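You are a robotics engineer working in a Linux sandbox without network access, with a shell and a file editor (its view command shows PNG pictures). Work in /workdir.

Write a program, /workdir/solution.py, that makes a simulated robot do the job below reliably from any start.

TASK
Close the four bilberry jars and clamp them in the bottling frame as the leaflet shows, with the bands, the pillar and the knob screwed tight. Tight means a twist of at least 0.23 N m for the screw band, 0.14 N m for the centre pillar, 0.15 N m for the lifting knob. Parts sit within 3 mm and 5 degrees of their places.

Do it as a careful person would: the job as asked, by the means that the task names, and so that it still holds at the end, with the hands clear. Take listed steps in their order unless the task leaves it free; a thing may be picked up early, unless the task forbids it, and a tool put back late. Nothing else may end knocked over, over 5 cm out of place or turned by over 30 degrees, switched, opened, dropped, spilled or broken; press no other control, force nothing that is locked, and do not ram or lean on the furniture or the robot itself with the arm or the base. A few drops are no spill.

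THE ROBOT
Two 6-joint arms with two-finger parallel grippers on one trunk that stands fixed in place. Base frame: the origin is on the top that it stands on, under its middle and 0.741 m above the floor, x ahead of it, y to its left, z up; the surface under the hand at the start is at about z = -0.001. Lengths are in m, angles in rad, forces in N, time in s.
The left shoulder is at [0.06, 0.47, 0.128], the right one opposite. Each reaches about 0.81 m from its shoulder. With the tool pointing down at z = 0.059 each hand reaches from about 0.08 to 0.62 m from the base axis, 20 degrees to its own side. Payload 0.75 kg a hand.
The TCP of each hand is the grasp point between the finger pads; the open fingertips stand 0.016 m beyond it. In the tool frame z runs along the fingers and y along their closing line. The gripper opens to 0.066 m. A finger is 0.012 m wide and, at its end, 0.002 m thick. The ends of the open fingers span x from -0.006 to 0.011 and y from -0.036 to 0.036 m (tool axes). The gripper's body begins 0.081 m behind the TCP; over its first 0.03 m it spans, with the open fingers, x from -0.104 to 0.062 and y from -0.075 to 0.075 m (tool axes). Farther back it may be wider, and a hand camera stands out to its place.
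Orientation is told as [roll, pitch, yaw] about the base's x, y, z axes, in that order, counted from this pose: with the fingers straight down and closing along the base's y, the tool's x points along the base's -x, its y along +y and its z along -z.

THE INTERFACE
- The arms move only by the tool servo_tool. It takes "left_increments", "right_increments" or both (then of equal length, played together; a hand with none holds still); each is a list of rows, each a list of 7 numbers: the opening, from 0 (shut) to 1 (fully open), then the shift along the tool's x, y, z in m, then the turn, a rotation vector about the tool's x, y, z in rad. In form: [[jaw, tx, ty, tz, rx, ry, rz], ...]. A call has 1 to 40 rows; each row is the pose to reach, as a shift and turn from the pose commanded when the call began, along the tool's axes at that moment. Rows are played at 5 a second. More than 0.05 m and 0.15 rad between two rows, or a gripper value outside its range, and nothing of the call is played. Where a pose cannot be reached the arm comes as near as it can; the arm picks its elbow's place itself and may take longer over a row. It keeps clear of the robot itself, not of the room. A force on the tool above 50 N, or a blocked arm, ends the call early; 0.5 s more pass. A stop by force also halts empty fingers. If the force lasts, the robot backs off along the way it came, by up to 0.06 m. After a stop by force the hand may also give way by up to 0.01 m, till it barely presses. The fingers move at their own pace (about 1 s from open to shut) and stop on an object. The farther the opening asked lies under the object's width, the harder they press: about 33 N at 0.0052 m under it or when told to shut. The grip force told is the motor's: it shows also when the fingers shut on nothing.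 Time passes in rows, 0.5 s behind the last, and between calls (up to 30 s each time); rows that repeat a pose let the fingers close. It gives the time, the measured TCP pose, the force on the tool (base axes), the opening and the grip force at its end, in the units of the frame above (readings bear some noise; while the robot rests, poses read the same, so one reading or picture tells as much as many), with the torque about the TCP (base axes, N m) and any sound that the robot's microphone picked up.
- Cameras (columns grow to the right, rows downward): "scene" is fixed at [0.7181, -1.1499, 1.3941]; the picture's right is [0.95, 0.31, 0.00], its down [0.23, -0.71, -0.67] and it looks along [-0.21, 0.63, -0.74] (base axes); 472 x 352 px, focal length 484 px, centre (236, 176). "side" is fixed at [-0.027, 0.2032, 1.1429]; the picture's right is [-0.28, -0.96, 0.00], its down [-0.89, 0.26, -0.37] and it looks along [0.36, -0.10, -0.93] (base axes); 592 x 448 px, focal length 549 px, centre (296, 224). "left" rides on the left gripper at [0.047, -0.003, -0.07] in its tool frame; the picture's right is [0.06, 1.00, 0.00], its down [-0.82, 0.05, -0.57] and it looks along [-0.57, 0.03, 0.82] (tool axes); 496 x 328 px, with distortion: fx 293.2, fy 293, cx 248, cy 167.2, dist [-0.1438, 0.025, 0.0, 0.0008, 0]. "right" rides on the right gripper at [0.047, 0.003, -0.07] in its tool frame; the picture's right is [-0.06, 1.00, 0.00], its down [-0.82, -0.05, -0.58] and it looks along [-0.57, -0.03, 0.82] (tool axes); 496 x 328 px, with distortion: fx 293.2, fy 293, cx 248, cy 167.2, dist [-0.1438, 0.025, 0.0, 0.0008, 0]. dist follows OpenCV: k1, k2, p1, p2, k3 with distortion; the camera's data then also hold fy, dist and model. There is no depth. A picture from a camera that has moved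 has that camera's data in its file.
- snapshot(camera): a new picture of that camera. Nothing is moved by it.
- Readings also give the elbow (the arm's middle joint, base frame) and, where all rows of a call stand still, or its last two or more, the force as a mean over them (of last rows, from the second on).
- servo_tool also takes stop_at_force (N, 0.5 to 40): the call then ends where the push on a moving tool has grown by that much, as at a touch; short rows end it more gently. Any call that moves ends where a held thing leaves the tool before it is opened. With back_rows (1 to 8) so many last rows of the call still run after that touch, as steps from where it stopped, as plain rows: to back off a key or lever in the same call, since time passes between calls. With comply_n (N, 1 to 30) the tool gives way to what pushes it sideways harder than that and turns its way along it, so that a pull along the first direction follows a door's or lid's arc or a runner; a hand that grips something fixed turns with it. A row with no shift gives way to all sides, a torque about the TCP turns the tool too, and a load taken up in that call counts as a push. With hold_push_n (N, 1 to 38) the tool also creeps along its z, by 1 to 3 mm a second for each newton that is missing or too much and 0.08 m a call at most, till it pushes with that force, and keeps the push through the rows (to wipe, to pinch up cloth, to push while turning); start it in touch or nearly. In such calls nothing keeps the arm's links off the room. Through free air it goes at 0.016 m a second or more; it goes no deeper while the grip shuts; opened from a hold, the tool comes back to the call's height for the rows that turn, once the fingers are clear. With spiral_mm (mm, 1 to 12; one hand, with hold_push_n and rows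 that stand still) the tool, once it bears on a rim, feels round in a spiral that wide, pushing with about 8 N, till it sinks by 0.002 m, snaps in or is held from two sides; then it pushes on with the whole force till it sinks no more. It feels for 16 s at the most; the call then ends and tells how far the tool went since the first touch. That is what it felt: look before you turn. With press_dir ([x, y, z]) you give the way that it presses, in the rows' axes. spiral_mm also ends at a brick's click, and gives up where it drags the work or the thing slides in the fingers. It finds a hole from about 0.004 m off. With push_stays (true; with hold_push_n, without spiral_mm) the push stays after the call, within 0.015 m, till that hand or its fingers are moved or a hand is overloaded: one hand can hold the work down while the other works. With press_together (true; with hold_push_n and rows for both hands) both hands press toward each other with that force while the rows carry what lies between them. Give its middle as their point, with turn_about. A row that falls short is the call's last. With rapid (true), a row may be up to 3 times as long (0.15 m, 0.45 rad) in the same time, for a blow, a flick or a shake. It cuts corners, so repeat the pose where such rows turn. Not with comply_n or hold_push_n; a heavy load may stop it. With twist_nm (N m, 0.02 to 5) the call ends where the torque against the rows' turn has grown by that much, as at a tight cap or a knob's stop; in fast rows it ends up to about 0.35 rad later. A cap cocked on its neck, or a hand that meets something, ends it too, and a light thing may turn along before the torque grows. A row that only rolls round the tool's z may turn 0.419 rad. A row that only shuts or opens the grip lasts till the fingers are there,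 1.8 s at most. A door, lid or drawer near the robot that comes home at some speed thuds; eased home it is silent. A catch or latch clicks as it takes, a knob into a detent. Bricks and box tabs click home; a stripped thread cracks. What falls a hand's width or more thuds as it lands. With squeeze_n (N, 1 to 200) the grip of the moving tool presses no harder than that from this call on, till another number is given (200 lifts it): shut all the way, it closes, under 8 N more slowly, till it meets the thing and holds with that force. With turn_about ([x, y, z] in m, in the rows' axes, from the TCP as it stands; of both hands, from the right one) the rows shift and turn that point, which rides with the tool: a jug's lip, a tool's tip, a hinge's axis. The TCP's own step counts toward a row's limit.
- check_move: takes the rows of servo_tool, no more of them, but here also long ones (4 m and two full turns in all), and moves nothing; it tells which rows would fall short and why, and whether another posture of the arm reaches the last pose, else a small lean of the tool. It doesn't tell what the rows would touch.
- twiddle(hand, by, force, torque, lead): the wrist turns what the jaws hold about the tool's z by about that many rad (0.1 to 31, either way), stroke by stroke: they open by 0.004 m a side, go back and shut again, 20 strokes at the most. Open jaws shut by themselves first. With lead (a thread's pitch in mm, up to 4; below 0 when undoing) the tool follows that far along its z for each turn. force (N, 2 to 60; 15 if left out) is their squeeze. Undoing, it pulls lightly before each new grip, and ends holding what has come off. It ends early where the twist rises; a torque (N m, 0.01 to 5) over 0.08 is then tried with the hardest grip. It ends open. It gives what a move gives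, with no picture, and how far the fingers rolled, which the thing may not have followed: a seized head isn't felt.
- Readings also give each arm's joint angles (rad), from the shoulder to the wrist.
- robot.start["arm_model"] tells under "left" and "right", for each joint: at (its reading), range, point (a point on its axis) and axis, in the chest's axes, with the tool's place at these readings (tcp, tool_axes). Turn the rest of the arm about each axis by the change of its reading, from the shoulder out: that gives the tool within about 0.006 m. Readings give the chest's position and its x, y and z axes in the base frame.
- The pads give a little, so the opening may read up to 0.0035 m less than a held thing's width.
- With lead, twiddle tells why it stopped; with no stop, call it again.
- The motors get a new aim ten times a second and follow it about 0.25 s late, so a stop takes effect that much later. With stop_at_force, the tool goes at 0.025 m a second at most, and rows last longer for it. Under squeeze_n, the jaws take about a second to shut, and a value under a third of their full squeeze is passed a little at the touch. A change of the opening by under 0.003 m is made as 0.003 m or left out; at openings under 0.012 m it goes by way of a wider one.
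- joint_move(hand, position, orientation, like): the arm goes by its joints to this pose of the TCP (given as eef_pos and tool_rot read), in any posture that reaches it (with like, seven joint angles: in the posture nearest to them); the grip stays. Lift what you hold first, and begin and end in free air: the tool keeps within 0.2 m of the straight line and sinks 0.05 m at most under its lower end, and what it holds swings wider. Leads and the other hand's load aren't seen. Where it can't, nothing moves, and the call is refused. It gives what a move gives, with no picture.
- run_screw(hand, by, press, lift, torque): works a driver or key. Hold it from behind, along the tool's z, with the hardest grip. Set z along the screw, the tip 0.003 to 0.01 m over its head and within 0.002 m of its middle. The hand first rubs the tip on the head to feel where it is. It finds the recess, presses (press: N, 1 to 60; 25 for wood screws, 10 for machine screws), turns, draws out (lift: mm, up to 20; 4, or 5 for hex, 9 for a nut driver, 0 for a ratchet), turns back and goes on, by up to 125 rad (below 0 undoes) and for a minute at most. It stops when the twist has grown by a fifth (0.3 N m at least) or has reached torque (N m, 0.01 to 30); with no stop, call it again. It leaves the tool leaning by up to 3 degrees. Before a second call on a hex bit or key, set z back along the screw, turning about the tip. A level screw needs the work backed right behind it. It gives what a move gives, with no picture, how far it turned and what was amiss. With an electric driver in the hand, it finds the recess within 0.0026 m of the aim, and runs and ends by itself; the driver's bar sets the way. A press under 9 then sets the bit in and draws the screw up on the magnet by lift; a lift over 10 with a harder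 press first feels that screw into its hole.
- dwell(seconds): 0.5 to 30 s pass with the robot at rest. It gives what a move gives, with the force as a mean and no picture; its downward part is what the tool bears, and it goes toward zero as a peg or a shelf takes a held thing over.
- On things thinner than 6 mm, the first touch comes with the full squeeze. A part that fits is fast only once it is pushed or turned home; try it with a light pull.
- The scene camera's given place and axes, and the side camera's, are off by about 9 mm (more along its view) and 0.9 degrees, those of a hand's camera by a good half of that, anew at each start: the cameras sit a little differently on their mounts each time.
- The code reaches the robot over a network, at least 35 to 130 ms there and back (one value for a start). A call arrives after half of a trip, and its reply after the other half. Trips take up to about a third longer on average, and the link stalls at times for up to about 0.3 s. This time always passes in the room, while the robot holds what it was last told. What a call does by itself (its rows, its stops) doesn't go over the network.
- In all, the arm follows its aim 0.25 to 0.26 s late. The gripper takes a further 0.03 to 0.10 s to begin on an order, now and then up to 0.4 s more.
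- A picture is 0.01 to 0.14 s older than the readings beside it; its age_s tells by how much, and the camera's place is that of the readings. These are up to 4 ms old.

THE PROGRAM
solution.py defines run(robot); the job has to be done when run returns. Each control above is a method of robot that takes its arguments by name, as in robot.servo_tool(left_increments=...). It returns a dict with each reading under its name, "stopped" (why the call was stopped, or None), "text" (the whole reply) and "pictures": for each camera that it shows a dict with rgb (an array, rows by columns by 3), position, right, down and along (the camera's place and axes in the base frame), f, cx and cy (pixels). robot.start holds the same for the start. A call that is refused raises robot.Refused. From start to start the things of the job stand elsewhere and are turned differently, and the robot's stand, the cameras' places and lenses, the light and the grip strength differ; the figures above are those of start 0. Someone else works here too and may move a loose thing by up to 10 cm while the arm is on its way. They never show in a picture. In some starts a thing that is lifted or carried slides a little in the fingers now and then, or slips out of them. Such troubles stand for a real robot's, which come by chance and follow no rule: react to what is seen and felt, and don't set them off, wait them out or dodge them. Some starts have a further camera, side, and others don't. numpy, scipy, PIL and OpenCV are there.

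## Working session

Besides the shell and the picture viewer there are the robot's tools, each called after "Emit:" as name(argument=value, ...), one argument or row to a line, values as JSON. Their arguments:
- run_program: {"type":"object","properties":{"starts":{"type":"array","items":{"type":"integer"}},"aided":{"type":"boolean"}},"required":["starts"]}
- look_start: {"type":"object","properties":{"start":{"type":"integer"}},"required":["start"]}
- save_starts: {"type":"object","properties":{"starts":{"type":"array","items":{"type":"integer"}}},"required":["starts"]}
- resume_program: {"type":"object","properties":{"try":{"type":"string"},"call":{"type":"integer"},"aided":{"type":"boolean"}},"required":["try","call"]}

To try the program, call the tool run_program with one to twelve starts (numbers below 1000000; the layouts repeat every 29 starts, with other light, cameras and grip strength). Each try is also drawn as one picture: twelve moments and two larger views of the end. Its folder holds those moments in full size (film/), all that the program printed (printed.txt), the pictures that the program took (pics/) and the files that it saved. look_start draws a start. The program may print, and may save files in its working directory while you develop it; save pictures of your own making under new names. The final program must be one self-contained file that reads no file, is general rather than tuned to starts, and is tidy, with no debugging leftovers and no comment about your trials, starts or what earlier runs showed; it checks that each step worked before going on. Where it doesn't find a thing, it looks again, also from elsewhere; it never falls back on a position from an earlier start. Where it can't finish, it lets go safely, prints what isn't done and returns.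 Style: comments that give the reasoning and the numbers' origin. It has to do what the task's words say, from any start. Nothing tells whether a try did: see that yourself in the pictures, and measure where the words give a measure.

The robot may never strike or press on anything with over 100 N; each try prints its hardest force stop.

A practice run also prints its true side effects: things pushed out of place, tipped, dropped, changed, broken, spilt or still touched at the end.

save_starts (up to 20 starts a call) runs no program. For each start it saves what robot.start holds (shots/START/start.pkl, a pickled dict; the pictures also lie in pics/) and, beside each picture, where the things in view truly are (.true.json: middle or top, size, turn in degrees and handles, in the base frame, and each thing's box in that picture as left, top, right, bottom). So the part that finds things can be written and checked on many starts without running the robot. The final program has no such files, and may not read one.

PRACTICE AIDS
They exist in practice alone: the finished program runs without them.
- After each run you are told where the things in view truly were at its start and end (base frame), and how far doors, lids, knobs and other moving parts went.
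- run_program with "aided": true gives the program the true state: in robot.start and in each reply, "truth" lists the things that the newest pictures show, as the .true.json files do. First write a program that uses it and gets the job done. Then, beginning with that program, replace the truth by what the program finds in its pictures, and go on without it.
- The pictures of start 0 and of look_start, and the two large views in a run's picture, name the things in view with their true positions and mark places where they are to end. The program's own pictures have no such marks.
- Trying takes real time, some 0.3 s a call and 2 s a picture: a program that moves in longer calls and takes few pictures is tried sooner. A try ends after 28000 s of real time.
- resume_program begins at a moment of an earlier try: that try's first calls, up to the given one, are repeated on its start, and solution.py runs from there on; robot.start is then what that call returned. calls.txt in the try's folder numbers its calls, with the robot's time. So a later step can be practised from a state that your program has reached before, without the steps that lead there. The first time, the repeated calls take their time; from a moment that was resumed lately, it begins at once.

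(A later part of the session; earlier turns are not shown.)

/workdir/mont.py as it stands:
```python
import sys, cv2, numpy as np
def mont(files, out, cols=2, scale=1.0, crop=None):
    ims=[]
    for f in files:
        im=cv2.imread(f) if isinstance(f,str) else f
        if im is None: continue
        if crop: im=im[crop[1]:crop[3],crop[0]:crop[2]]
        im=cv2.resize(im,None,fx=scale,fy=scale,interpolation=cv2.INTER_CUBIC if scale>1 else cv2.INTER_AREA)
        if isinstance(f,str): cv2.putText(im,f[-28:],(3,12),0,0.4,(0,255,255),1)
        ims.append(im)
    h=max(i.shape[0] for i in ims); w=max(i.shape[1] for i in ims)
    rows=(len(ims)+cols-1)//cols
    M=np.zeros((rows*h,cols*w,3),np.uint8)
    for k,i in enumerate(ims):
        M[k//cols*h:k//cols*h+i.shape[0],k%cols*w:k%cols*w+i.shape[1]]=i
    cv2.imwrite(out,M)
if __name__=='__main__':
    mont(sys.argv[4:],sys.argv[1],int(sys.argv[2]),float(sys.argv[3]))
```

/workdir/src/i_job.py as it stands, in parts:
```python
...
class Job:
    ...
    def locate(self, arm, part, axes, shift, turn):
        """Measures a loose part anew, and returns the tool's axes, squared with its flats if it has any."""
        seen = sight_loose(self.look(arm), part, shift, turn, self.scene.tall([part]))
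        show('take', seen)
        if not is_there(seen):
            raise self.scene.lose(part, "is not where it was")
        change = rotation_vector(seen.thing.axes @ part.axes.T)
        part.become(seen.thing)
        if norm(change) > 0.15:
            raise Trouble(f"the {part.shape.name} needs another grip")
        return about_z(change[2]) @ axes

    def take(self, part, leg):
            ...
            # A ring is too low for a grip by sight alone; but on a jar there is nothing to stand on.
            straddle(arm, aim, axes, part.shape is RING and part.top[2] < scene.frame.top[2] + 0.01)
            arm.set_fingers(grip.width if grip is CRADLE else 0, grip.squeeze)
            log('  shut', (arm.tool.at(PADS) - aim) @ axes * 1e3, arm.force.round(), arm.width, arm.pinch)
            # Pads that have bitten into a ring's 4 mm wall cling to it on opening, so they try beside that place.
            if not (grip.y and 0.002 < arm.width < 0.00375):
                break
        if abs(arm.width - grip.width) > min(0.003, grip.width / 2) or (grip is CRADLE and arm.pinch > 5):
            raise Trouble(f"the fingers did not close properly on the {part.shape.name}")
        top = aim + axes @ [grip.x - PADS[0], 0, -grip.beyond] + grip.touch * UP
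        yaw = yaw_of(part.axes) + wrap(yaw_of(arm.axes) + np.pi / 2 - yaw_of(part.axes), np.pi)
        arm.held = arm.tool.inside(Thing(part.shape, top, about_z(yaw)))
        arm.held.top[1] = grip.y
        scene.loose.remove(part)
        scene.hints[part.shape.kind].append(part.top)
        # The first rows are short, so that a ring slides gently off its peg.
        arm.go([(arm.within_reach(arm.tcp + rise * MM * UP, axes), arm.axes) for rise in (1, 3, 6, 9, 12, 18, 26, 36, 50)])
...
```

Emit:
run_program(
  starts=[215,216,217,218,219,220,221,222,223,224,225,226],
  aided=true,
)

```text
start 215: the program ran to its end; ended at 2216 s after 1040 calls; force stops 0; side effects: none; picture: runs/050_start215/film.png
truly, at the start (base frame, m): bottling frame middle [0.351, 0.031, 0.019], turned -91.0 degrees; bilberry jar middle [0.163, 0.129, 0.037], turned 81.0 degrees; sealing ring middle [0.309, -0.198, 0.022], turned -81.0 degrees; glass disc middle [0.534, -0.384, 0.002], turned 20.0 degrees; bilberry jar middle [0.175, 0.271, 0.037], turned -44.0 degrees; sealing ring middle [0.382, -0.186, 0.022], turned -81.0 degrees; glass disc middle [0.445, -0.435, 0.002], turned -48.0 degrees; bilberry jar middle [0.269, 0.193, 0.037], turned 170.0 degrees; sealing ring middle [0.455, -0.174, 0.022], turned -81.0 degrees; glass disc middle [0.181, -0.173, 0.002], turned -14.0 degrees; bilberry jar middle [0.567, 0.27, 0.037], turned 32.0 degrees; sealing ring middle [0.528, -0.162, 0.022], turned -81.0 degrees; glass disc middle [0.508, 0.025, 0.002], turned 29.0 degrees; keeper plate middle [0.292, 0.451, 0.007], turned -75.0 degrees; screw band middle [0.477, -0.297, 0.006], turned 163.0 degrees; screw band middle [0.145, -0.269, 0.006], turned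 -29.0 degrees
truly, at the end (base frame, m): bottling frame middle [0.351, 0.031, 0.019], turned -91.0 degrees; bilberry jar middle [0.405, -0.026, 0.044], turned -2.0 degrees; sealing ring middle [0.293, -0.024, 0.083], turned -25.0 degrees; glass disc middle [0.296, 0.088, 0.084], turned 77.0 degrees; bilberry jar middle [0.293, -0.024, 0.044], turned -92.0 degrees; sealing ring middle [0.405, -0.026, 0.083], turned -18.0 degrees; glass disc middle [0.293, -0.024, 0.084], turned 3.0 degrees; bilberry jar middle [0.408, 0.085, 0.044], turned 88.0 degrees; sealing ring middle [0.296, 0.088, 0.083], turned -7.0 degrees; glass disc middle [0.405, -0.025, 0.084], turned -31.0 degrees; bilberry jar middle [0.296, 0.088, 0.044], turned -92.0 degrees; sealing ring middle [0.408, 0.085, 0.083], turned -140.0 degrees; glass disc middle [0.407, 0.085, 0.084], turned 28.0 degrees; keeper plate middle [0.351, 0.031, 0.105], turned -160.0 degrees; screw band middle [0.296, 0.088, 0.082], turned -131.0 degrees; screw band middle [0.405, -0.026, 0.082], turned -53.0 degrees

start 216: the program ran to its end; ended at 2149 s after 1018 calls; force stops 0; side effects: none; picture: runs/050_start216/film.png
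truly, at the start (base frame, m): bottling frame middle [0.315, 0.015, 0.021], turned -104.0 degrees; bilberry jar middle [0.251, 0.399, 0.038], turned 159.0 degrees; sealing ring middle [0.232, -0.135, 0.024], turned -108.0 degrees; glass disc middle [0.497, -0.315, 0.004], turned 136.0 degrees; bilberry jar middle [0.322, 0.286, 0.038], turned 123.0 degrees; sealing ring middle [0.302, -0.158, 0.024], turned -108.0 degrees; glass disc middle [0.243, -0.261, 0.004], turned 68.0 degrees; bilberry jar middle [0.469, 0.146, 0.038], turned 75.0 degrees; sealing ring middle [0.373, -0.181, 0.024], turned -108.0 degrees; glass disc middle [0.112, -0.307, 0.004], turned -145.0 degrees; bilberry jar middle [0.137, 0.239, 0.038], turned 171.0 degrees; sealing ring middle [0.443, -0.204, 0.024], turned -108.0 degrees; glass disc middle [0.402, -0.317, 0.004], turned 11.0 degrees; keeper plate middle [0.482, 0.42, 0.009], turned -102.0 degrees; screw band middle [0.196, -0.339, 0.008], turned -170.0 degrees; screw band middle [0.279, -0.368, 0.008], turned 25.0 degrees
truly, at the end (base frame, m): bottling frame middle [0.314, 0.016, 0.021], turned -104.0 degrees; bilberry jar middle [0.382, 0.057, 0.045], turned 165.0 degrees; sealing ring middle [0.382, 0.057, 0.084], turned -67.0 degrees; glass disc middle [0.382, 0.057, 0.085], turned 180.0 degrees; bilberry jar middle [0.273, 0.083, 0.045], turned 75.0 degrees; bilberry jar middle [0.356, -0.052, 0.045], turned -14.0 degrees; glass disc middle [0.246, -0.026, 0.085], turned -162.0 degrees; bilberry jar middle [0.247, -0.026, 0.045], turned 165.0 degrees; sealing ring middle [0.273, 0.083, 0.084], turned 10.0 degrees; glass disc middle [0.356, -0.052, 0.085], turned 54.0 degrees; keeper plate middle [0.315, 0.016, 0.106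], turned -119.0 degrees; screw band middle [0.273, 0.083, 0.083], turned -133.0 degrees; screw band middle [0.356, -0.052, 0.083], turned 63.0 degrees; screw band middle [0.247, -0.026, 0.083], turned -175.0 degrees; screw band middle [0.382, 0.057, 0.083], turned 28.0 degrees; centre pillar middle [0.314, 0.016, 0.08], turned -67.0 degrees

start 217: the program ran to its end; ended at 2292 s after 1161 calls; force stops 0; side effects: none; picture: runs/050_start217/film.png
truly, at the start (base frame, m): bottling frame middle [0.357, 0.069, 0.02], turned -103.0 degrees; bilberry jar middle [0.29, 0.256, 0.038], turned 160.0 degrees; sealing ring middle [0.265, -0.063, 0.023], turned -103.0 degrees; glass disc middle [0.343, -0.17, 0.004], turned -137.0 degrees; bilberry jar middle [0.158, 0.071, 0.038], turned -95.0 degrees; sealing ring middle [0.337, -0.08, 0.023], turned -103.0 degrees; glass disc middle [0.297, -0.389, 0.004], turned 97.0 degrees; bilberry jar middle [0.525, 0.071, 0.038], turned 130.0 degrees; sealing ring middle [0.41, -0.096, 0.023], turned -103.0 degrees; glass disc middle [0.076, -0.093, 0.004], turned 71.0 degrees; bilberry jar middle [0.377, 0.246, 0.038], turned -165.0 degrees; sealing ring middle [0.482, -0.113, 0.023], turned -103.0 degrees; glass disc middle [0.577, -0.266, 0.004], turned -169.0 degrees; keeper plate middle [0.502, 0.377, 0.008], turned 169.0 degrees; screw band middle [0.162, -0.231, 0.007], turned -145.0 degrees; screw band middle [0.116, 0.0, 0.007], turned -1.0 degrees
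truly, at the end (base frame, m): bottling frame middle [0.356, 0.071, 0.02], turned -103.0 degrees; bilberry jar middle [0.314, 0.138, 0.045], turned 166.0 degrees; sealing ring middle [0.423, 0.113, 0.084], turned 16.0 degrees; glass disc middle [0.289, 0.028, 0.085], turned -139.0 degrees; bilberry jar middle [0.423, 0.113, 0.045], turned -14.0 degrees; sealing ring middle [0.399, 0.004, 0.084], turned 131.0 degrees; glass disc middle [0.399, 0.003, 0.085], turned 137.0 degrees; bilberry jar middle [0.399, 0.003, 0.045], turned 167.0 degrees; sealing ring middle [0.314, 0.137, 0.084], turned -17.0 degrees; glass disc middle [0.422, 0.113, 0.085], turned -150.0 degrees; bilberry jar middle [0.289, 0.028, 0.045], turned 76.0 degrees; sealing ring middle [0.289, 0.028, 0.084], turned -179.0 degrees; glass disc middle [0.314, 0.138, 0.085], turned -126.0 degrees; keeper plate middle [0.357, 0.071, 0.106], turned 167.0 degrees; screw band middle [0.289, 0.028, 0.083], turned -154.0 degrees; screw band middle [0.314, 0.138, 0.083], turned 80.0 degrees

start 218: the program ran to its end; ended at 2303 s after 1134 calls; force stops 0; side effects: none; picture: runs/050_start218/film.png
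truly, at the start (base frame, m): bottling frame middle [0.365, 0.107, 0.021], turned -86.0 degrees; bilberry jar middle [0.158, 0.12, 0.039], turned 123.0 degrees; sealing ring middle [0.316, -0.062, 0.024], turned -90.0 degrees; glass disc middle [0.531, 0.142, 0.004], turned -40.0 degrees; bilberry jar middle [0.269, 0.319, 0.039], turned 117.0 degrees; sealing ring middle [0.39, -0.062, 0.024], turned -90.0 degrees; glass disc middle [0.222, -0.059, 0.004], turned -86.0 degrees; bilberry jar middle [0.164, 0.363, 0.039], turned -174.0 degrees; sealing ring middle [0.464, -0.062, 0.024], turned -90.0 degrees; glass disc middle [0.214, 0.035, 0.004], turned 113.0 degrees; bilberry jar middle [0.432, 0.301, 0.039], turned -171.0 degrees; sealing ring middle [0.538, -0.062, 0.024], turned -90.0 degrees; glass disc middle [0.468, -0.236, 0.004], turned -3.0 degrees; keeper plate middle [0.463, 0.505, 0.009], turned 55.0 degrees; screw band middle [0.288, -0.315, 0.008], turned -60.0 degrees; screw band middle [0.215, -0.153, 0.008], turned -46.0 degrees
truly, at the end (base frame, m): bottling frame middle [0.365, 0.107, 0.021], turned -89.0 degrees; bilberry jar middle [0.421, 0.051, 0.046], turned 90.0 degrees; sealing ring middle [0.42, 0.164, 0.085], turned 56.0 degrees; glass disc middle [0.308, 0.163, 0.086], turned -59.0 degrees; bilberry jar middle [0.309, 0.05, 0.046], turned 91.0 degrees; sealing ring middle [0.309, 0.05, 0.085], turned 41.0 degrees; glass disc middle [0.419, 0.164, 0.086], turned -89.0 degrees; bilberry jar middle [0.308, 0.162, 0.046], turned 90.0 degrees; sealing ring middle [0.307, 0.162, 0.085], turned 19.0 degrees; glass disc middle [0.421, 0.052, 0.086], turned 78.0 degrees; bilberry jar middle [0.42, 0.164, 0.046], turned -179.0 degrees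; sealing ring middle [0.421, 0.051, 0.085], turned -116.0 degrees; glass disc middle [0.309, 0.051, 0.086], turned 26.0 degrees; keeper plate middle [0.364, 0.107, 0.107], turned -39.0 degrees; screw band middle [0.309, 0.05, 0.084], turned -8.0 degrees; screw band middle [0.421, 0.051, 0.084], turned -7.0 degrees

start 219: the program ran to its end; ended at 2166 s after 1013 calls; force stops 0; side effects: none; picture: runs/050_start219/film.png
truly, at the start (base frame, m): bottling frame middle [0.331, 0.116, 0.02], turned -109.0 degrees; bilberry jar middle [0.18, 0.315, 0.037], turned 4.0 degrees; sealing ring middle [0.265, -0.053, 0.023], turned -97.0 degrees; glass disc middle [0.601, -0.288, 0.003], turned -53.0 degrees; bilberry jar middle [0.29, 0.379, 0.037], turned 1.0 degrees; sealing ring middle [0.339, -0.062, 0.023], turned -97.0 degrees; glass disc middle [0.135, -0.052, 0.003], turned 36.0 degrees; bilberry jar middle [0.558, 0.308, 0.037], turned 73.0 degrees; sealing ring middle [0.412, -0.071, 0.023], turned -97.0 degrees; glass disc middle [0.348, -0.155, 0.003], turned -108.0 degrees; bilberry jar middle [0.529, 0.119, 0.037], turned -93.0 degrees; sealing ring middle [0.486, -0.08, 0.023], turned -97.0 degrees; glass disc middle [0.411, -0.238, 0.003], turned 63.0 degrees; keeper plate middle [0.495, 0.504, 0.008], turned 73.0 degrees; screw band middle [0.287, -0.289, 0.007], turned -86.0 degrees; screw band middle [0.217, -0.15, 0.007], turned 121.0 degrees
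truly, at the end (base frame, m): bottling frame middle [0.329, 0.119, 0.02], turned -110.0 degrees; bilberry jar middle [0.401, 0.152, 0.044], turned 70.0 degrees; sealing ring middle [0.295, 0.19, 0.084], turned 36.0 degrees; glass disc middle [0.362, 0.047, 0.085], turned -9.0 degrees; bilberry jar middle [0.295, 0.19, 0.044], turned -20.0 degrees; sealing ring middle [0.4, 0.152, 0.084], turned 56.0 degrees; glass disc middle [0.295, 0.19, 0.084], turned 48.0 degrees; bilberry jar middle [0.258, 0.085, 0.044], turned -20.0 degrees; sealing ring middle [0.258, 0.085, 0.084], turned 23.0 degrees; glass disc middle [0.401, 0.152, 0.085], turned -65.0 degrees; bilberry jar middle [0.363, 0.047, 0.044], turned -20.0 degrees; sealing ring middle [0.362, 0.047, 0.084], turned -126.0 degrees; keeper plate middle [0.329, 0.119, 0.105], turned 54.0 degrees; screw band middle [0.295, 0.19, 0.083], turned -20.0 degrees; screw band middle [0.258, 0.085, 0.083], turned 142.0 degrees; screw band middle [0.363, 0.047, 0.083], turned -117.0 degrees

start 220: the program ran to its end; ended at 2095 s after 1005 calls; force stops 0; side effects: none; picture: runs/050_start220/film.png
truly, at the start (base frame, m): bottling frame middle [0.346, 0.07, 0.018], turned -84.0 degrees; bilberry jar middle [0.153, 0.311, 0.036], turned -141.0 degrees; sealing ring middle [0.316, -0.137, 0.021], turned -92.0 degrees; glass disc middle [0.179, 0.146, 0.001], turned -1.0 degrees; bilberry jar middle [0.553, 0.392, 0.036], turned -137.0 degrees; sealing ring middle [0.39, -0.139, 0.021], turned -92.0 degrees; glass disc middle [0.389, -0.241, 0.001], turned 32.0 degrees; bilberry jar middle [0.516, 0.031, 0.036], turned 36.0 degrees; sealing ring middle [0.464, -0.141, 0.021], turned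 -92.0 degrees; glass disc middle [0.429, -0.315, 0.001], turned 65.0 degrees; bilberry jar middle [0.315, 0.274, 0.036], turned 62.0 degrees; sealing ring middle [0.538, -0.143, 0.021], turned -92.0 degrees; glass disc middle [0.214, -0.209, 0.001], turned 157.0 degrees; keeper plate middle [0.294, 0.59, 0.006], turned -81.0 degrees; screw band middle [0.197, -0.334, 0.005], turned -2.0 degrees; screw band middle [0.101, -0.072, 0.005], turned -111.0 degrees
truly, at the end (base frame, m): bottling frame middle [0.345, 0.071, 0.018], turned -84.0 degrees; bilberry jar middle [0.395, 0.133, 0.043], turned -174.0 degrees; sealing ring middle [0.395, 0.133, 0.082], turned 25.0 degrees; glass disc middle [0.394, 0.133, 0.083], turned -18.0 degrees; bilberry jar middle [0.295, 0.01, 0.043], turned 95.0 degrees; sealing ring middle [0.295, 0.01, 0.082], turned 15.0 degrees; glass disc middle [0.283, 0.121, 0.083], turned 80.0 degrees; bilberry jar middle [0.407, 0.022, 0.043], turned 5.0 degrees; sealing ring middle [0.406, 0.021, 0.082], turned 36.0 degrees; glass disc middle [0.295, 0.01, 0.083], turned 111.0 degrees; bilberry jar middle [0.284, 0.121, 0.043], turned 95.0 degrees; sealing ring middle [0.283, 0.121, 0.082], turned -1.0 degrees; glass disc middle [0.406, 0.022, 0.083], turned 154.0 degrees; keeper plate middle [0.345, 0.071, 0.104], turned 158.0 degrees; screw band middle [0.295, 0.01, 0.081], turned 4.0 degrees; screw band middle [0.284, 0.121, 0.081], turned 74.0 degrees

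start 221: the program ran to its end; ended at 2026 s after 978 calls; force stops 0; side effects: none; picture: runs/050_start221/film.png
truly, at the start (base frame, m): bottling frame middle [0.256, 0.095, 0.019], turned -7.0 degrees; bilberry jar middle [0.317, 0.36, 0.036], turned -9.0 degrees; sealing ring middle [0.228, -0.067, 0.022], turned -99.0 degrees; glass disc middle [0.174, -0.343, 0.002], turned 168.0 degrees; bilberry jar middle [0.519, 0.331, 0.036], turned -108.0 degrees; sealing ring middle [0.301, -0.078, 0.022], turned -99.0 degrees; glass disc middle [0.186, -0.144, 0.002], turned 100.0 degrees; bilberry jar middle [0.491, 0.218, 0.036], turned -6.0 degrees; sealing ring middle [0.374, -0.089, 0.022], turned -99.0 degrees; glass disc middle [0.101, -0.207, 0.002], turned 1.0 degrees; bilberry jar middle [0.218, 0.333, 0.036], turned -119.0 degrees; sealing ring middle [0.448, -0.1, 0.022], turned -99.0 degrees; glass disc middle [0.506, -0.298, 0.002], turned -166.0 degrees; keeper plate middle [0.293, 0.574, 0.007], turned 97.0 degrees; screw band middle [0.414, -0.316, 0.006], turned 82.0 degrees; screw band middle [0.306, -0.163, 0.006], turned -18.0 degrees
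truly, at the end (base frame, m): bottling frame middle [0.255, 0.096, 0.019], turned -7.0 degrees; bilberry jar middle [0.206, 0.159, 0.043], turned -98.0 degrees; sealing ring middle [0.206, 0.159, 0.083], turned -147.0 degrees; glass disc middle [0.192, 0.048, 0.083], turned -179.0 degrees; bilberry jar middle [0.303, 0.034, 0.043], turned 172.0 degrees; sealing ring middle [0.318, 0.145, 0.083], turned 76.0 degrees; glass disc middle [0.318, 0.144, 0.083], turned 19.0 degrees; bilberry jar middle [0.192, 0.048, 0.043], turned -8.0 degrees; sealing ring middle [0.193, 0.048, 0.083], turned -86.0 degrees; glass disc middle [0.303, 0.034, 0.083], turned -15.0 degrees; bilberry jar middle [0.317, 0.145, 0.043], turned 172.0 degrees; sealing ring middle [0.303, 0.034, 0.083], turned 124.0 degrees; glass disc middle [0.207, 0.159, 0.083], turned -122.0 degrees; keeper plate middle [0.255, 0.097, 0.104], turned -25.0 degrees; screw band middle [0.192, 0.048, 0.082], turned 120.0 degrees; screw band middle [0.303, 0.034, 0.082], turned -42.0 degrees

start 222: the program ran to its end; ended at 2176 s after 1087 calls; force stops 0; side effects: none; picture: runs/050_start222/film.png
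truly, at the start (base frame, m): bottling frame middle [0.318, 0.051, 0.02], turned -79.0 degrees; bilberry jar middle [0.106, 0.032, 0.037], turned -140.0 degrees; sealing ring middle [0.305, -0.105, 0.023], turned -81.0 degrees; glass disc middle [0.548, -0.157, 0.003], turned 21.0 degrees; bilberry jar middle [0.087, 0.237, 0.037], turned -114.0 degrees; sealing ring middle [0.379, -0.093, 0.023], turned -81.0 degrees; glass disc middle [0.13, -0.051, 0.003], turned 43.0 degrees; bilberry jar middle [0.455, 0.145, 0.037], turned 79.0 degrees; sealing ring middle [0.452, -0.082, 0.023], turned -81.0 degrees; glass disc middle [0.193, -0.281, 0.003], turned 113.0 degrees; bilberry jar middle [0.18, 0.197, 0.037], turned -86.0 degrees; sealing ring middle [0.525, -0.071, 0.023], turned -81.0 degrees; glass disc middle [0.509, -0.296, 0.003], turned -89.0 degrees; keeper plate middle [0.36, 0.575, 0.008], turned 170.0 degrees; screw band middle [0.276, -0.379, 0.007], turned 3.0 degrees; screw band middle [0.552, -0.367, 0.007], turned 9.0 degrees
truly, at the end (base frame, m): bottling frame middle [0.318, 0.051, 0.02], turned -79.0 degrees; bilberry jar middle [0.273, -0.014, 0.044], turned -81.0 degrees; sealing ring middle [0.253, 0.096, 0.084], turned -177.0 degrees; glass disc middle [0.252, 0.097, 0.084], turned 15.0 degrees; bilberry jar middle [0.362, 0.117, 0.044], turned -80.0 degrees; sealing ring middle [0.383, 0.006, 0.084], turned -19.0 degrees; glass disc middle [0.362, 0.118, 0.084], turned 58.0 degrees; bilberry jar middle [0.383, 0.007, 0.044], turned 10.0 degrees; sealing ring middle [0.273, -0.015, 0.084], turned -44.0 degrees; glass disc middle [0.273, -0.014, 0.084], turned 111.0 degrees; bilberry jar middle [0.253, 0.096, 0.044], turned -80.0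 degrees; sealing ring middle [0.362, 0.117, 0.084], turned -161.0 degrees; glass disc middle [0.384, 0.006, 0.084], turned -49.0 degrees; keeper plate middle [0.318, 0.051, 0.105], turned 78.0 degrees; screw band middle [0.273, -0.014, 0.083], turned 24.0 degrees; screw band middle [0.253, 0.096, 0.083], turned -92.0 degrees

start 223: the program ran to its end; ended at 806 s after 422 calls; force stops 12, the hardest at 71 N; side effects: bottling jar0 is still touched; picture: runs/050_start223/film.png
truly, at the start (base frame, m): bottling frame middle [0.326, 0.009, 0.02], turned -100.0 degrees; bilberry jar middle [0.317, 0.253, 0.037], turned -52.0 degrees; sealing ring middle [0.27, -0.171, 0.023], turned -92.0 degrees; glass disc middle [0.115, 0.006, 0.003], turned -76.0 degrees; bilberry jar middle [0.513, 0.328, 0.037], turned -18.0 degrees; sealing ring middle [0.344, -0.174, 0.023], turned -92.0 degrees; glass disc middle [0.29, -0.265, 0.003], turned 177.0 degrees; bilberry jar middle [0.507, 0.025, 0.037], turned -84.0 degrees; sealing ring middle [0.418, -0.176, 0.023], turned -92.0 degrees; glass disc middle [0.297, -0.386, 0.003], turned 146.0 degrees; bilberry jar middle [0.548, 0.173, 0.037], turned -61.0 degrees; sealing ring middle [0.492, -0.179, 0.023], turned -92.0 degrees; glass disc middle [0.638, -0.314, 0.003], turned -1.0 degrees; keeper plate middle [0.333, 0.463, 0.008], turned 177.0 degrees; screw band middle [0.177, -0.172, 0.007], turned 152.0 degrees; screw band middle [0.457, -0.474, 0.007], turned 133.0 degrees
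truly, at the end (base frame, m): bottling frame middle [0.325, 0.009, 0.02], turned -100.0 degrees; bilberry jar middle [0.136, 0.17, 0.037], turned -180.0 degrees; sealing ring middle [0.37, -0.056, 0.084], turned -18.0 degrees; glass disc middle [0.115, 0.006, 0.003], turned -76.0 degrees; bilberry jar middle [0.391, 0.054, 0.044], turned -9.0 degrees; sealing ring middle [0.135, 0.17, 0.077], turned -89.0 degrees; glass disc middle [0.29, -0.265, 0.003], turned 177.0 degrees; bilberry jar middle [0.37, -0.056, 0.044], turned -100.0 degrees; sealing ring middle [0.261, -0.037, 0.084], turned -19.0 degrees; glass disc middle [0.297, -0.386, 0.003], turned 146.0 degrees; bilberry jar middle [0.261, -0.037, 0.044], turned -100.0 degrees; sealing ring middle [0.491, -0.178, 0.023], turned -91.0 degrees; glass disc middle [0.638, -0.314, 0.003], turned -1.0 degrees; keeper plate middle [0.333, 0.463, 0.008], turned 177.0 degrees; screw band middle [0.177, -0.172, 0.007], turned 152.0 degrees; screw band middle [0.457, -0.474, 0.007], turned 133.0 degrees

start 224: the program ran to its end; ended at 1595 s after 873 calls; force stops 0; side effects: none; picture: runs/050_start224/film.png
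truly, at the start (base frame, m): bottling frame middle [0.261, 0.158, 0.015], turned -99.0 degrees; bilberry jar middle [0.257, 0.457, 0.032], turned -94.0 degrees; sealing ring middle [0.216, 0.007, 0.018], turned -103.0 degrees; glass disc middle [0.426, 0.031, -0.002], turned -93.0 degrees; bilberry jar middle [0.474, 0.212, 0.032], turned -127.0 degrees; sealing ring middle [0.288, -0.01, 0.018], turned -103.0 degrees; glass disc middle [0.381, -0.234, -0.002], turned 73.0 degrees; bilberry jar middle [0.353, 0.348, 0.032], turned 103.0 degrees; sealing ring middle [0.36, -0.027, 0.018], turned -103.0 degrees; glass disc middle [0.291, -0.221, -0.002], turned 64.0 degrees; bilberry jar middle [0.442, 0.437, 0.032], turned -63.0 degrees; sealing ring middle [0.432, -0.044, 0.018], turned -103.0 degrees; glass disc middle [0.56, -0.283, -0.002], turned -113.0 degrees; keeper plate middle [0.363, 0.643, 0.003], turned -111.0 degrees; screw band middle [0.106, -0.04, 0.002], turned -177.0 degrees; screw band middle [0.116, -0.179, 0.002], turned 119.0 degrees
truly, at the end (base frame, m): bottling frame middle [0.261, 0.158, 0.015], turned -99.0 degrees; bilberry jar middle [0.214, 0.222, 0.039], turned 171.0 degrees; sealing ring middle [0.214, 0.221, 0.079], turned -118.0 degrees; glass disc middle [0.326, 0.205, 0.079], turned -36.0 degrees; bilberry jar middle [0.325, 0.205, 0.039], turned 171.0 degrees; sealing ring middle [0.325, 0.205, 0.079], turned -133.0 degrees; glass disc middle [0.215, 0.221, 0.079], turned 131.0 degrees; bilberry jar middle [0.197, 0.111, 0.039], turned -9.0 degrees; sealing ring middle [0.309, 0.093, 0.079], turned -134.0 degrees; glass disc middle [0.308, 0.094, 0.079], turned 79.0 degrees; bilberry jar middle [0.308, 0.094, 0.039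], turned 171.0 degrees; sealing ring middle [0.198, 0.111, 0.079], turned -148.0 degrees; glass disc middle [0.197, 0.111, 0.079], turned -7.0 degrees; keeper plate middle [0.363, 0.643, 0.003], turned -111.0 degrees; screw band middle [0.106, -0.04, 0.002], turned -177.0 degrees; screw band middle [0.116, -0.179, 0.002], turned 119.0 degrees

start 225: the program ran to its end; ended at 2332 s after 1078 calls; force stops 13, the hardest at 50 N; side effects: none; picture: runs/050_start225/film.png
truly, at the start (base frame, m): bottling frame middle [0.373, 0.03, 0.017], turned -94.0 degrees; bilberry jar middle [0.166, 0.078, 0.035], turned 36.0 degrees; sealing ring middle [0.323, -0.142, 0.02], turned -90.0 degrees; glass disc middle [0.181, -0.028, 0.0], turned -107.0 degrees; bilberry jar middle [0.28, 0.303, 0.035], turned -34.0 degrees; sealing ring middle [0.397, -0.141, 0.02], turned -90.0 degrees; glass disc middle [0.367, -0.22, 0.0], turned 107.0 degrees; bilberry jar middle [0.504, 0.243, 0.035], turned 14.0 degrees; sealing ring middle [0.471, -0.141, 0.02], turned -90.0 degrees; glass disc middle [0.576, -0.22, 0.0], turned -111.0 degrees; bilberry jar middle [0.415, 0.247, 0.035], turned -6.0 degrees; sealing ring middle [0.545, -0.141, 0.02], turned -90.0 degrees; glass disc middle [0.554, 0.042, 0.0], turned 94.0 degrees; keeper plate middle [0.435, 0.518, 0.005], turned 73.0 degrees; screw band middle [0.256, -0.369, 0.004], turned 68.0 degrees; screw band middle [0.096, -0.063, 0.004], turned 5.0 degrees
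truly, at the end (base frame, m): bottling frame middle [0.365, 0.036, 0.017], turned -95.0 degrees; bilberry jar middle [0.417, -0.024, 0.042], turned -6.0 degrees; sealing ring middle [0.314, 0.097, 0.081], turned -35.0 degrees; glass disc middle [0.313, 0.097, 0.082], turned -130.0 degrees; bilberry jar middle [0.314, 0.097, 0.042], turned -96.0 degrees; sealing ring middle [0.306, -0.015, 0.081], turned -15.0 degrees; glass disc middle [0.305, -0.015, 0.082], turned 76.0 degrees; bilberry jar middle [0.305, -0.015, 0.042], turned -95.0 degrees; sealing ring middle [0.417, -0.024, 0.081], turned -39.0 degrees; glass disc middle [0.417, -0.024, 0.082], turned -160.0 degrees; bilberry jar middle [0.426, 0.088, 0.042], turned -6.0 degrees; sealing ring middle [0.426, 0.088, 0.081], turned 14.0 degrees; glass disc middle [0.425, 0.089, 0.082], turned 84.0 degrees; keeper plate middle [0.435, 0.518, 0.005], turned 73.0 degrees; screw band middle [0.305, -0.015, 0.08], turned 90.0 degrees; screw band middle [0.314, 0.097, 0.08], turned 62.0 degrees

start 226: the program ran to its end; ended at 2161 s after 1034 calls; force stops 0; side effects: none; picture: runs/050_start226/film.png
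truly, at the start (base frame, m): bottling frame middle [0.371, 0.008, 0.023], turned -98.0 degrees; bilberry jar middle [0.418, 0.173, 0.041], turned -47.0 degrees; sealing ring middle [0.285, -0.13, 0.026], turned -99.0 degrees; glass disc middle [0.376, -0.24, 0.006], turned -97.0 degrees; bilberry jar middle [0.299, 0.332, 0.041], turned 128.0 degrees; sealing ring middle [0.358, -0.141, 0.026], turned -99.0 degrees; glass disc middle [0.176, 0.07, 0.006], turned 6.0 degrees; bilberry jar middle [0.324, 0.196, 0.041], turned -95.0 degrees; sealing ring middle [0.431, -0.152, 0.026], turned -99.0 degrees; glass disc middle [0.638, -0.252, 0.006], turned 139.0 degrees; bilberry jar middle [0.417, 0.289, 0.041], turned -147.0 degrees; sealing ring middle [0.504, -0.163, 0.026], turned -99.0 degrees; glass disc middle [0.126, -0.238, 0.006], turned -140.0 degrees; keeper plate middle [0.334, 0.517, 0.011], turned -44.0 degrees; screw band middle [0.557, -0.371, 0.01], turned 179.0 degrees; screw band middle [0.465, -0.329, 0.01], turned 93.0 degrees
truly, at the end (base frame, m): bottling frame middle [0.377, 0.013, 0.023], turned -99.0 degrees; bilberry jar middle [0.441, 0.06, 0.048], turned -9.0 degrees; sealing ring middle [0.441, 0.059, 0.087], turned -129.0 degrees; glass disc middle [0.312, -0.033, 0.088], turned -98.0 degrees; bilberry jar middle [0.33, 0.078, 0.048], turned 81.0 degrees; sealing ring middle [0.313, -0.033, 0.087], turned 138.0 degrees; glass disc middle [0.441, 0.059, 0.088], turned 36.0 degrees; bilberry jar middle [0.423, -0.051, 0.048], turned 170.0 degrees; sealing ring middle [0.423, -0.051, 0.087], turned -6.0 degrees; glass disc middle [0.329, 0.077, 0.088], turned 172.0 degrees; bilberry jar middle [0.313, -0.033, 0.048], turned 171.0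 degrees; sealing ring middle [0.33, 0.077, 0.087], turned 37.0 degrees; glass disc middle [0.423, -0.052, 0.088], turned -164.0 degrees; keeper plate middle [0.377, 0.013, 0.109], turned -76.0 degrees; screw band middle [0.441, 0.06, 0.086], turned -68.0 degrees; screw band middle [0.313, -0.033, 0.086], turned 129.0 degrees
```

```bash
cd /workdir; ./lr 050 | sed 's/fingers did not close properly on/noclose/g; s/is not where it was/gone/g' | cut -c1-420
```

```text
215 J [83 jar needs another grip] J [127 jar slipped out of fingers] ? J J R R [313 noclose ring] R R D D D D Bs B B Bs I P Ksss DONE 1038
216 J J Js J R R R [394 ring sits askew] R D D D D B B B [718 band gone] ? B I P Ks DONE 1016
217 [68 jar slipped out of fingers] ? J J Jss [184 jar slipped out of fingers] ? J R wedged305 wedged308 wedged311 wedged314 [321 ring gone] ? wedged348 wedged351 wedged354 wedged357 [364 ring gone] ? R R R D D D D B B B B Is P K DONE 1159
218 ? J J J J [243 ring sits askew] R R R wedged432 wedged435 wedged438 wedged441 [450 ring gone] ? ? R D D D D B B B B I P K DONE 1132
219 J J J J R R R R D D Ds D B Bs B B I P Ks DONE 1011
220 J J J J [186 noclose ring] R [269 noclose ring] R [351 noclose ring] R R D D D D B Bs B B I P K DONE 1003
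221 J [80 jar gone] ? J J J R R R R D D D D B B B Bss I P K DONE 976
222 J J J J [225 ring sits askew] R R R R D D D D B B B B I P Kss DONE 1085
223 [66 jar does not show in fingers] ? J J J J R R [371 ring sits askew] [385 noclose ring] [406 left arm did not get through: stopped in row 16 (l] FATAL 414 at 60 N (the readings are from after the stop); the commanded pose is now the measured one FATAL 422 at 61 N (the readings are from after the stop); the commanded pose is now the measured one
224 Js J J J R R R R [416 disc sits askew] [418 disc gone] ? ? ? ? ? D ? ? ? ? ? D ? ? ? ? ? D ? ? ? ? ? ? FATAL 872 <run_path>.Stuck: a glass disc was not found
225 J J J J R R R R D D D [498 noclose disc] [513 noclose disc] [530 noclose disc] [546 noclose disc] [563 noclose disc] [578 noclose disc] [594 noclose disc] [610 noclose disc] [624 noclose disc] [639 noclose disc] [654 noclose disc] [670 noclose disc] [686 noclose disc] [702 noclose disc] [711 disc gone] ? D B B B B [1071 centre pillar gone] ? [1077 toppled centre pillar is out of reach] [1077 toppled centre pillar
226 J J J J R R wedged326 R R D D D D B B B B I P regrip939 regrip1008 K DONE 1032
```

```bash
cd /workdir && awk '$1>=355 && $1<=407' runs/050_start223/log.txt | grep -vE "centre|lower" | cut -c1-170; python3 mont.py /tmp/o.png 3 0.45 $(awk '$1>=366 && $1<=400 && $2=="SEE" && $4!="frame" {printf "runs/050_start223/seen/%03d.jpg ",$3}' runs/050_start223/log.txt)
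```

```text
355 SEE 53 held sealing ring sup 0.85 seen 0.53 d [ 0.98  0.5  -0.14] [ 8.47 24.76  0.  ]
355 SEE 54 frame bottling frame sup 0.91 seen 0.27 d [-0.05  0.77 -0.83] [ 0.15 -0.36 -0.45]
355 SEE 55 target jar sup 0.78 seen 0.68 d [-0.47  0.18  0.52] [0. 0. 0.]
363   pose [ 0.84 -1.62  1.41] tilt [-36. -30.] F [ 1. -1.  7.] w 0.0037
364   pose [ 0.85 -1.51  0.82] tilt [-42. -33.] F [-3.  3.  4.] w 0.0037
368   ex -2.3
369 SEE 56 frame bottling frame sup 0.94 seen 0.30 d [-0.18 -0.15 -0.45] [2.67 0.85 1.95]
369 SEE 57 set sealing ring sup 0.95 seen 1.00 d [-0.57 -1.7  -0.33] [-46.5   69.98   5.91]
369   RESULT sealing ring [-0.83 -1.6   0.24] tilt 4.8 sup 0.95 | TRUE off 2 top 4 tilt 5 fr -100 [325.   9.]
371 SEE 58 frame bottling frame sup 0.91 seen 0.46 d [ 0.51  0.23 -0.75] [ 2.66  0.5  -0.74]
371 SEE 59 set sealing ring sup 0.92 seen 1.00 d [-0.81 -1.64 -0.4 ] [-45.25  69.68   5.89]
371   RESULT sealing ring [-0.62 -1.73  0.34] tilt 4.8 sup 0.92 | TRUE off 2 top 4 tilt 5 fr -100 [325.   9.]
371 TROUBLE the sealing ring sits askew
371 SAVED
371 ===== sealing ring left lean 0 cost 0.3244 [282.27  73.84  86.49] [134.   134.     0.76]
373 SEE 60 take sealing ring sup 0.88 seen 0.55 d [-0.34 -0.29  0.32] [0. 0. 0.]
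375 SEE 61 take sealing ring sup 0.81 seen 0.55 d [ 0.38  0.08 -0.52] [0. 0. 0.]
379   shut [-0.39 -0.23 -0.21] [ 0.  0. -0.] 0.0037 17.1
385   shut [ 0.43 -0.47 -0.51] [-1.  3. -1.] 0.0007 0
385 TROUBLE the fingers did not close properly on the sealing ring
389 SAVED
389 ===== sealing ring left lean 0 cost 0.3248 [282.23  73.63  86.69] [134.   134.     0.76]
391 SEE 62 take sealing ring sup 0.94 seen 0.21 d [0.42 1.34 0.92] [58.12 25.54 -0.43]
393 SEE 63 take sealing ring sup 0.91 seen 0.42 d [-0.07  0.45  0.39] [0. 0. 0.]
398   shut [-0.38 -0.75  0.42] [ 3. -4.  0.] 0.0058 16.6
400    [servo_tool] stopped in row 24 (left hand): the force on the tool passed its limit at 53 N (the readings are from after the stop) | STOP
402    [servo_tool] stopped in row 16 (left hand): the force on the tool passed its limit at 63 N (the readings are from after the stop) | STOP
404    [servo_tool] stopped in row 16 (left hand): the force on the tool passed its limit at 58 N (the readings are from after the stop) | STOP
406    [servo_tool] stopped in row 16 (left hand): the force on the tool passed its limit at 60 N (the readings are from after the stop) | STOP
406 TROUBLE the left arm did not get through: stopped in row 16 (left hand): the force on the tool passed its limit at 60 N (the readings are from after the stop); the co
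```

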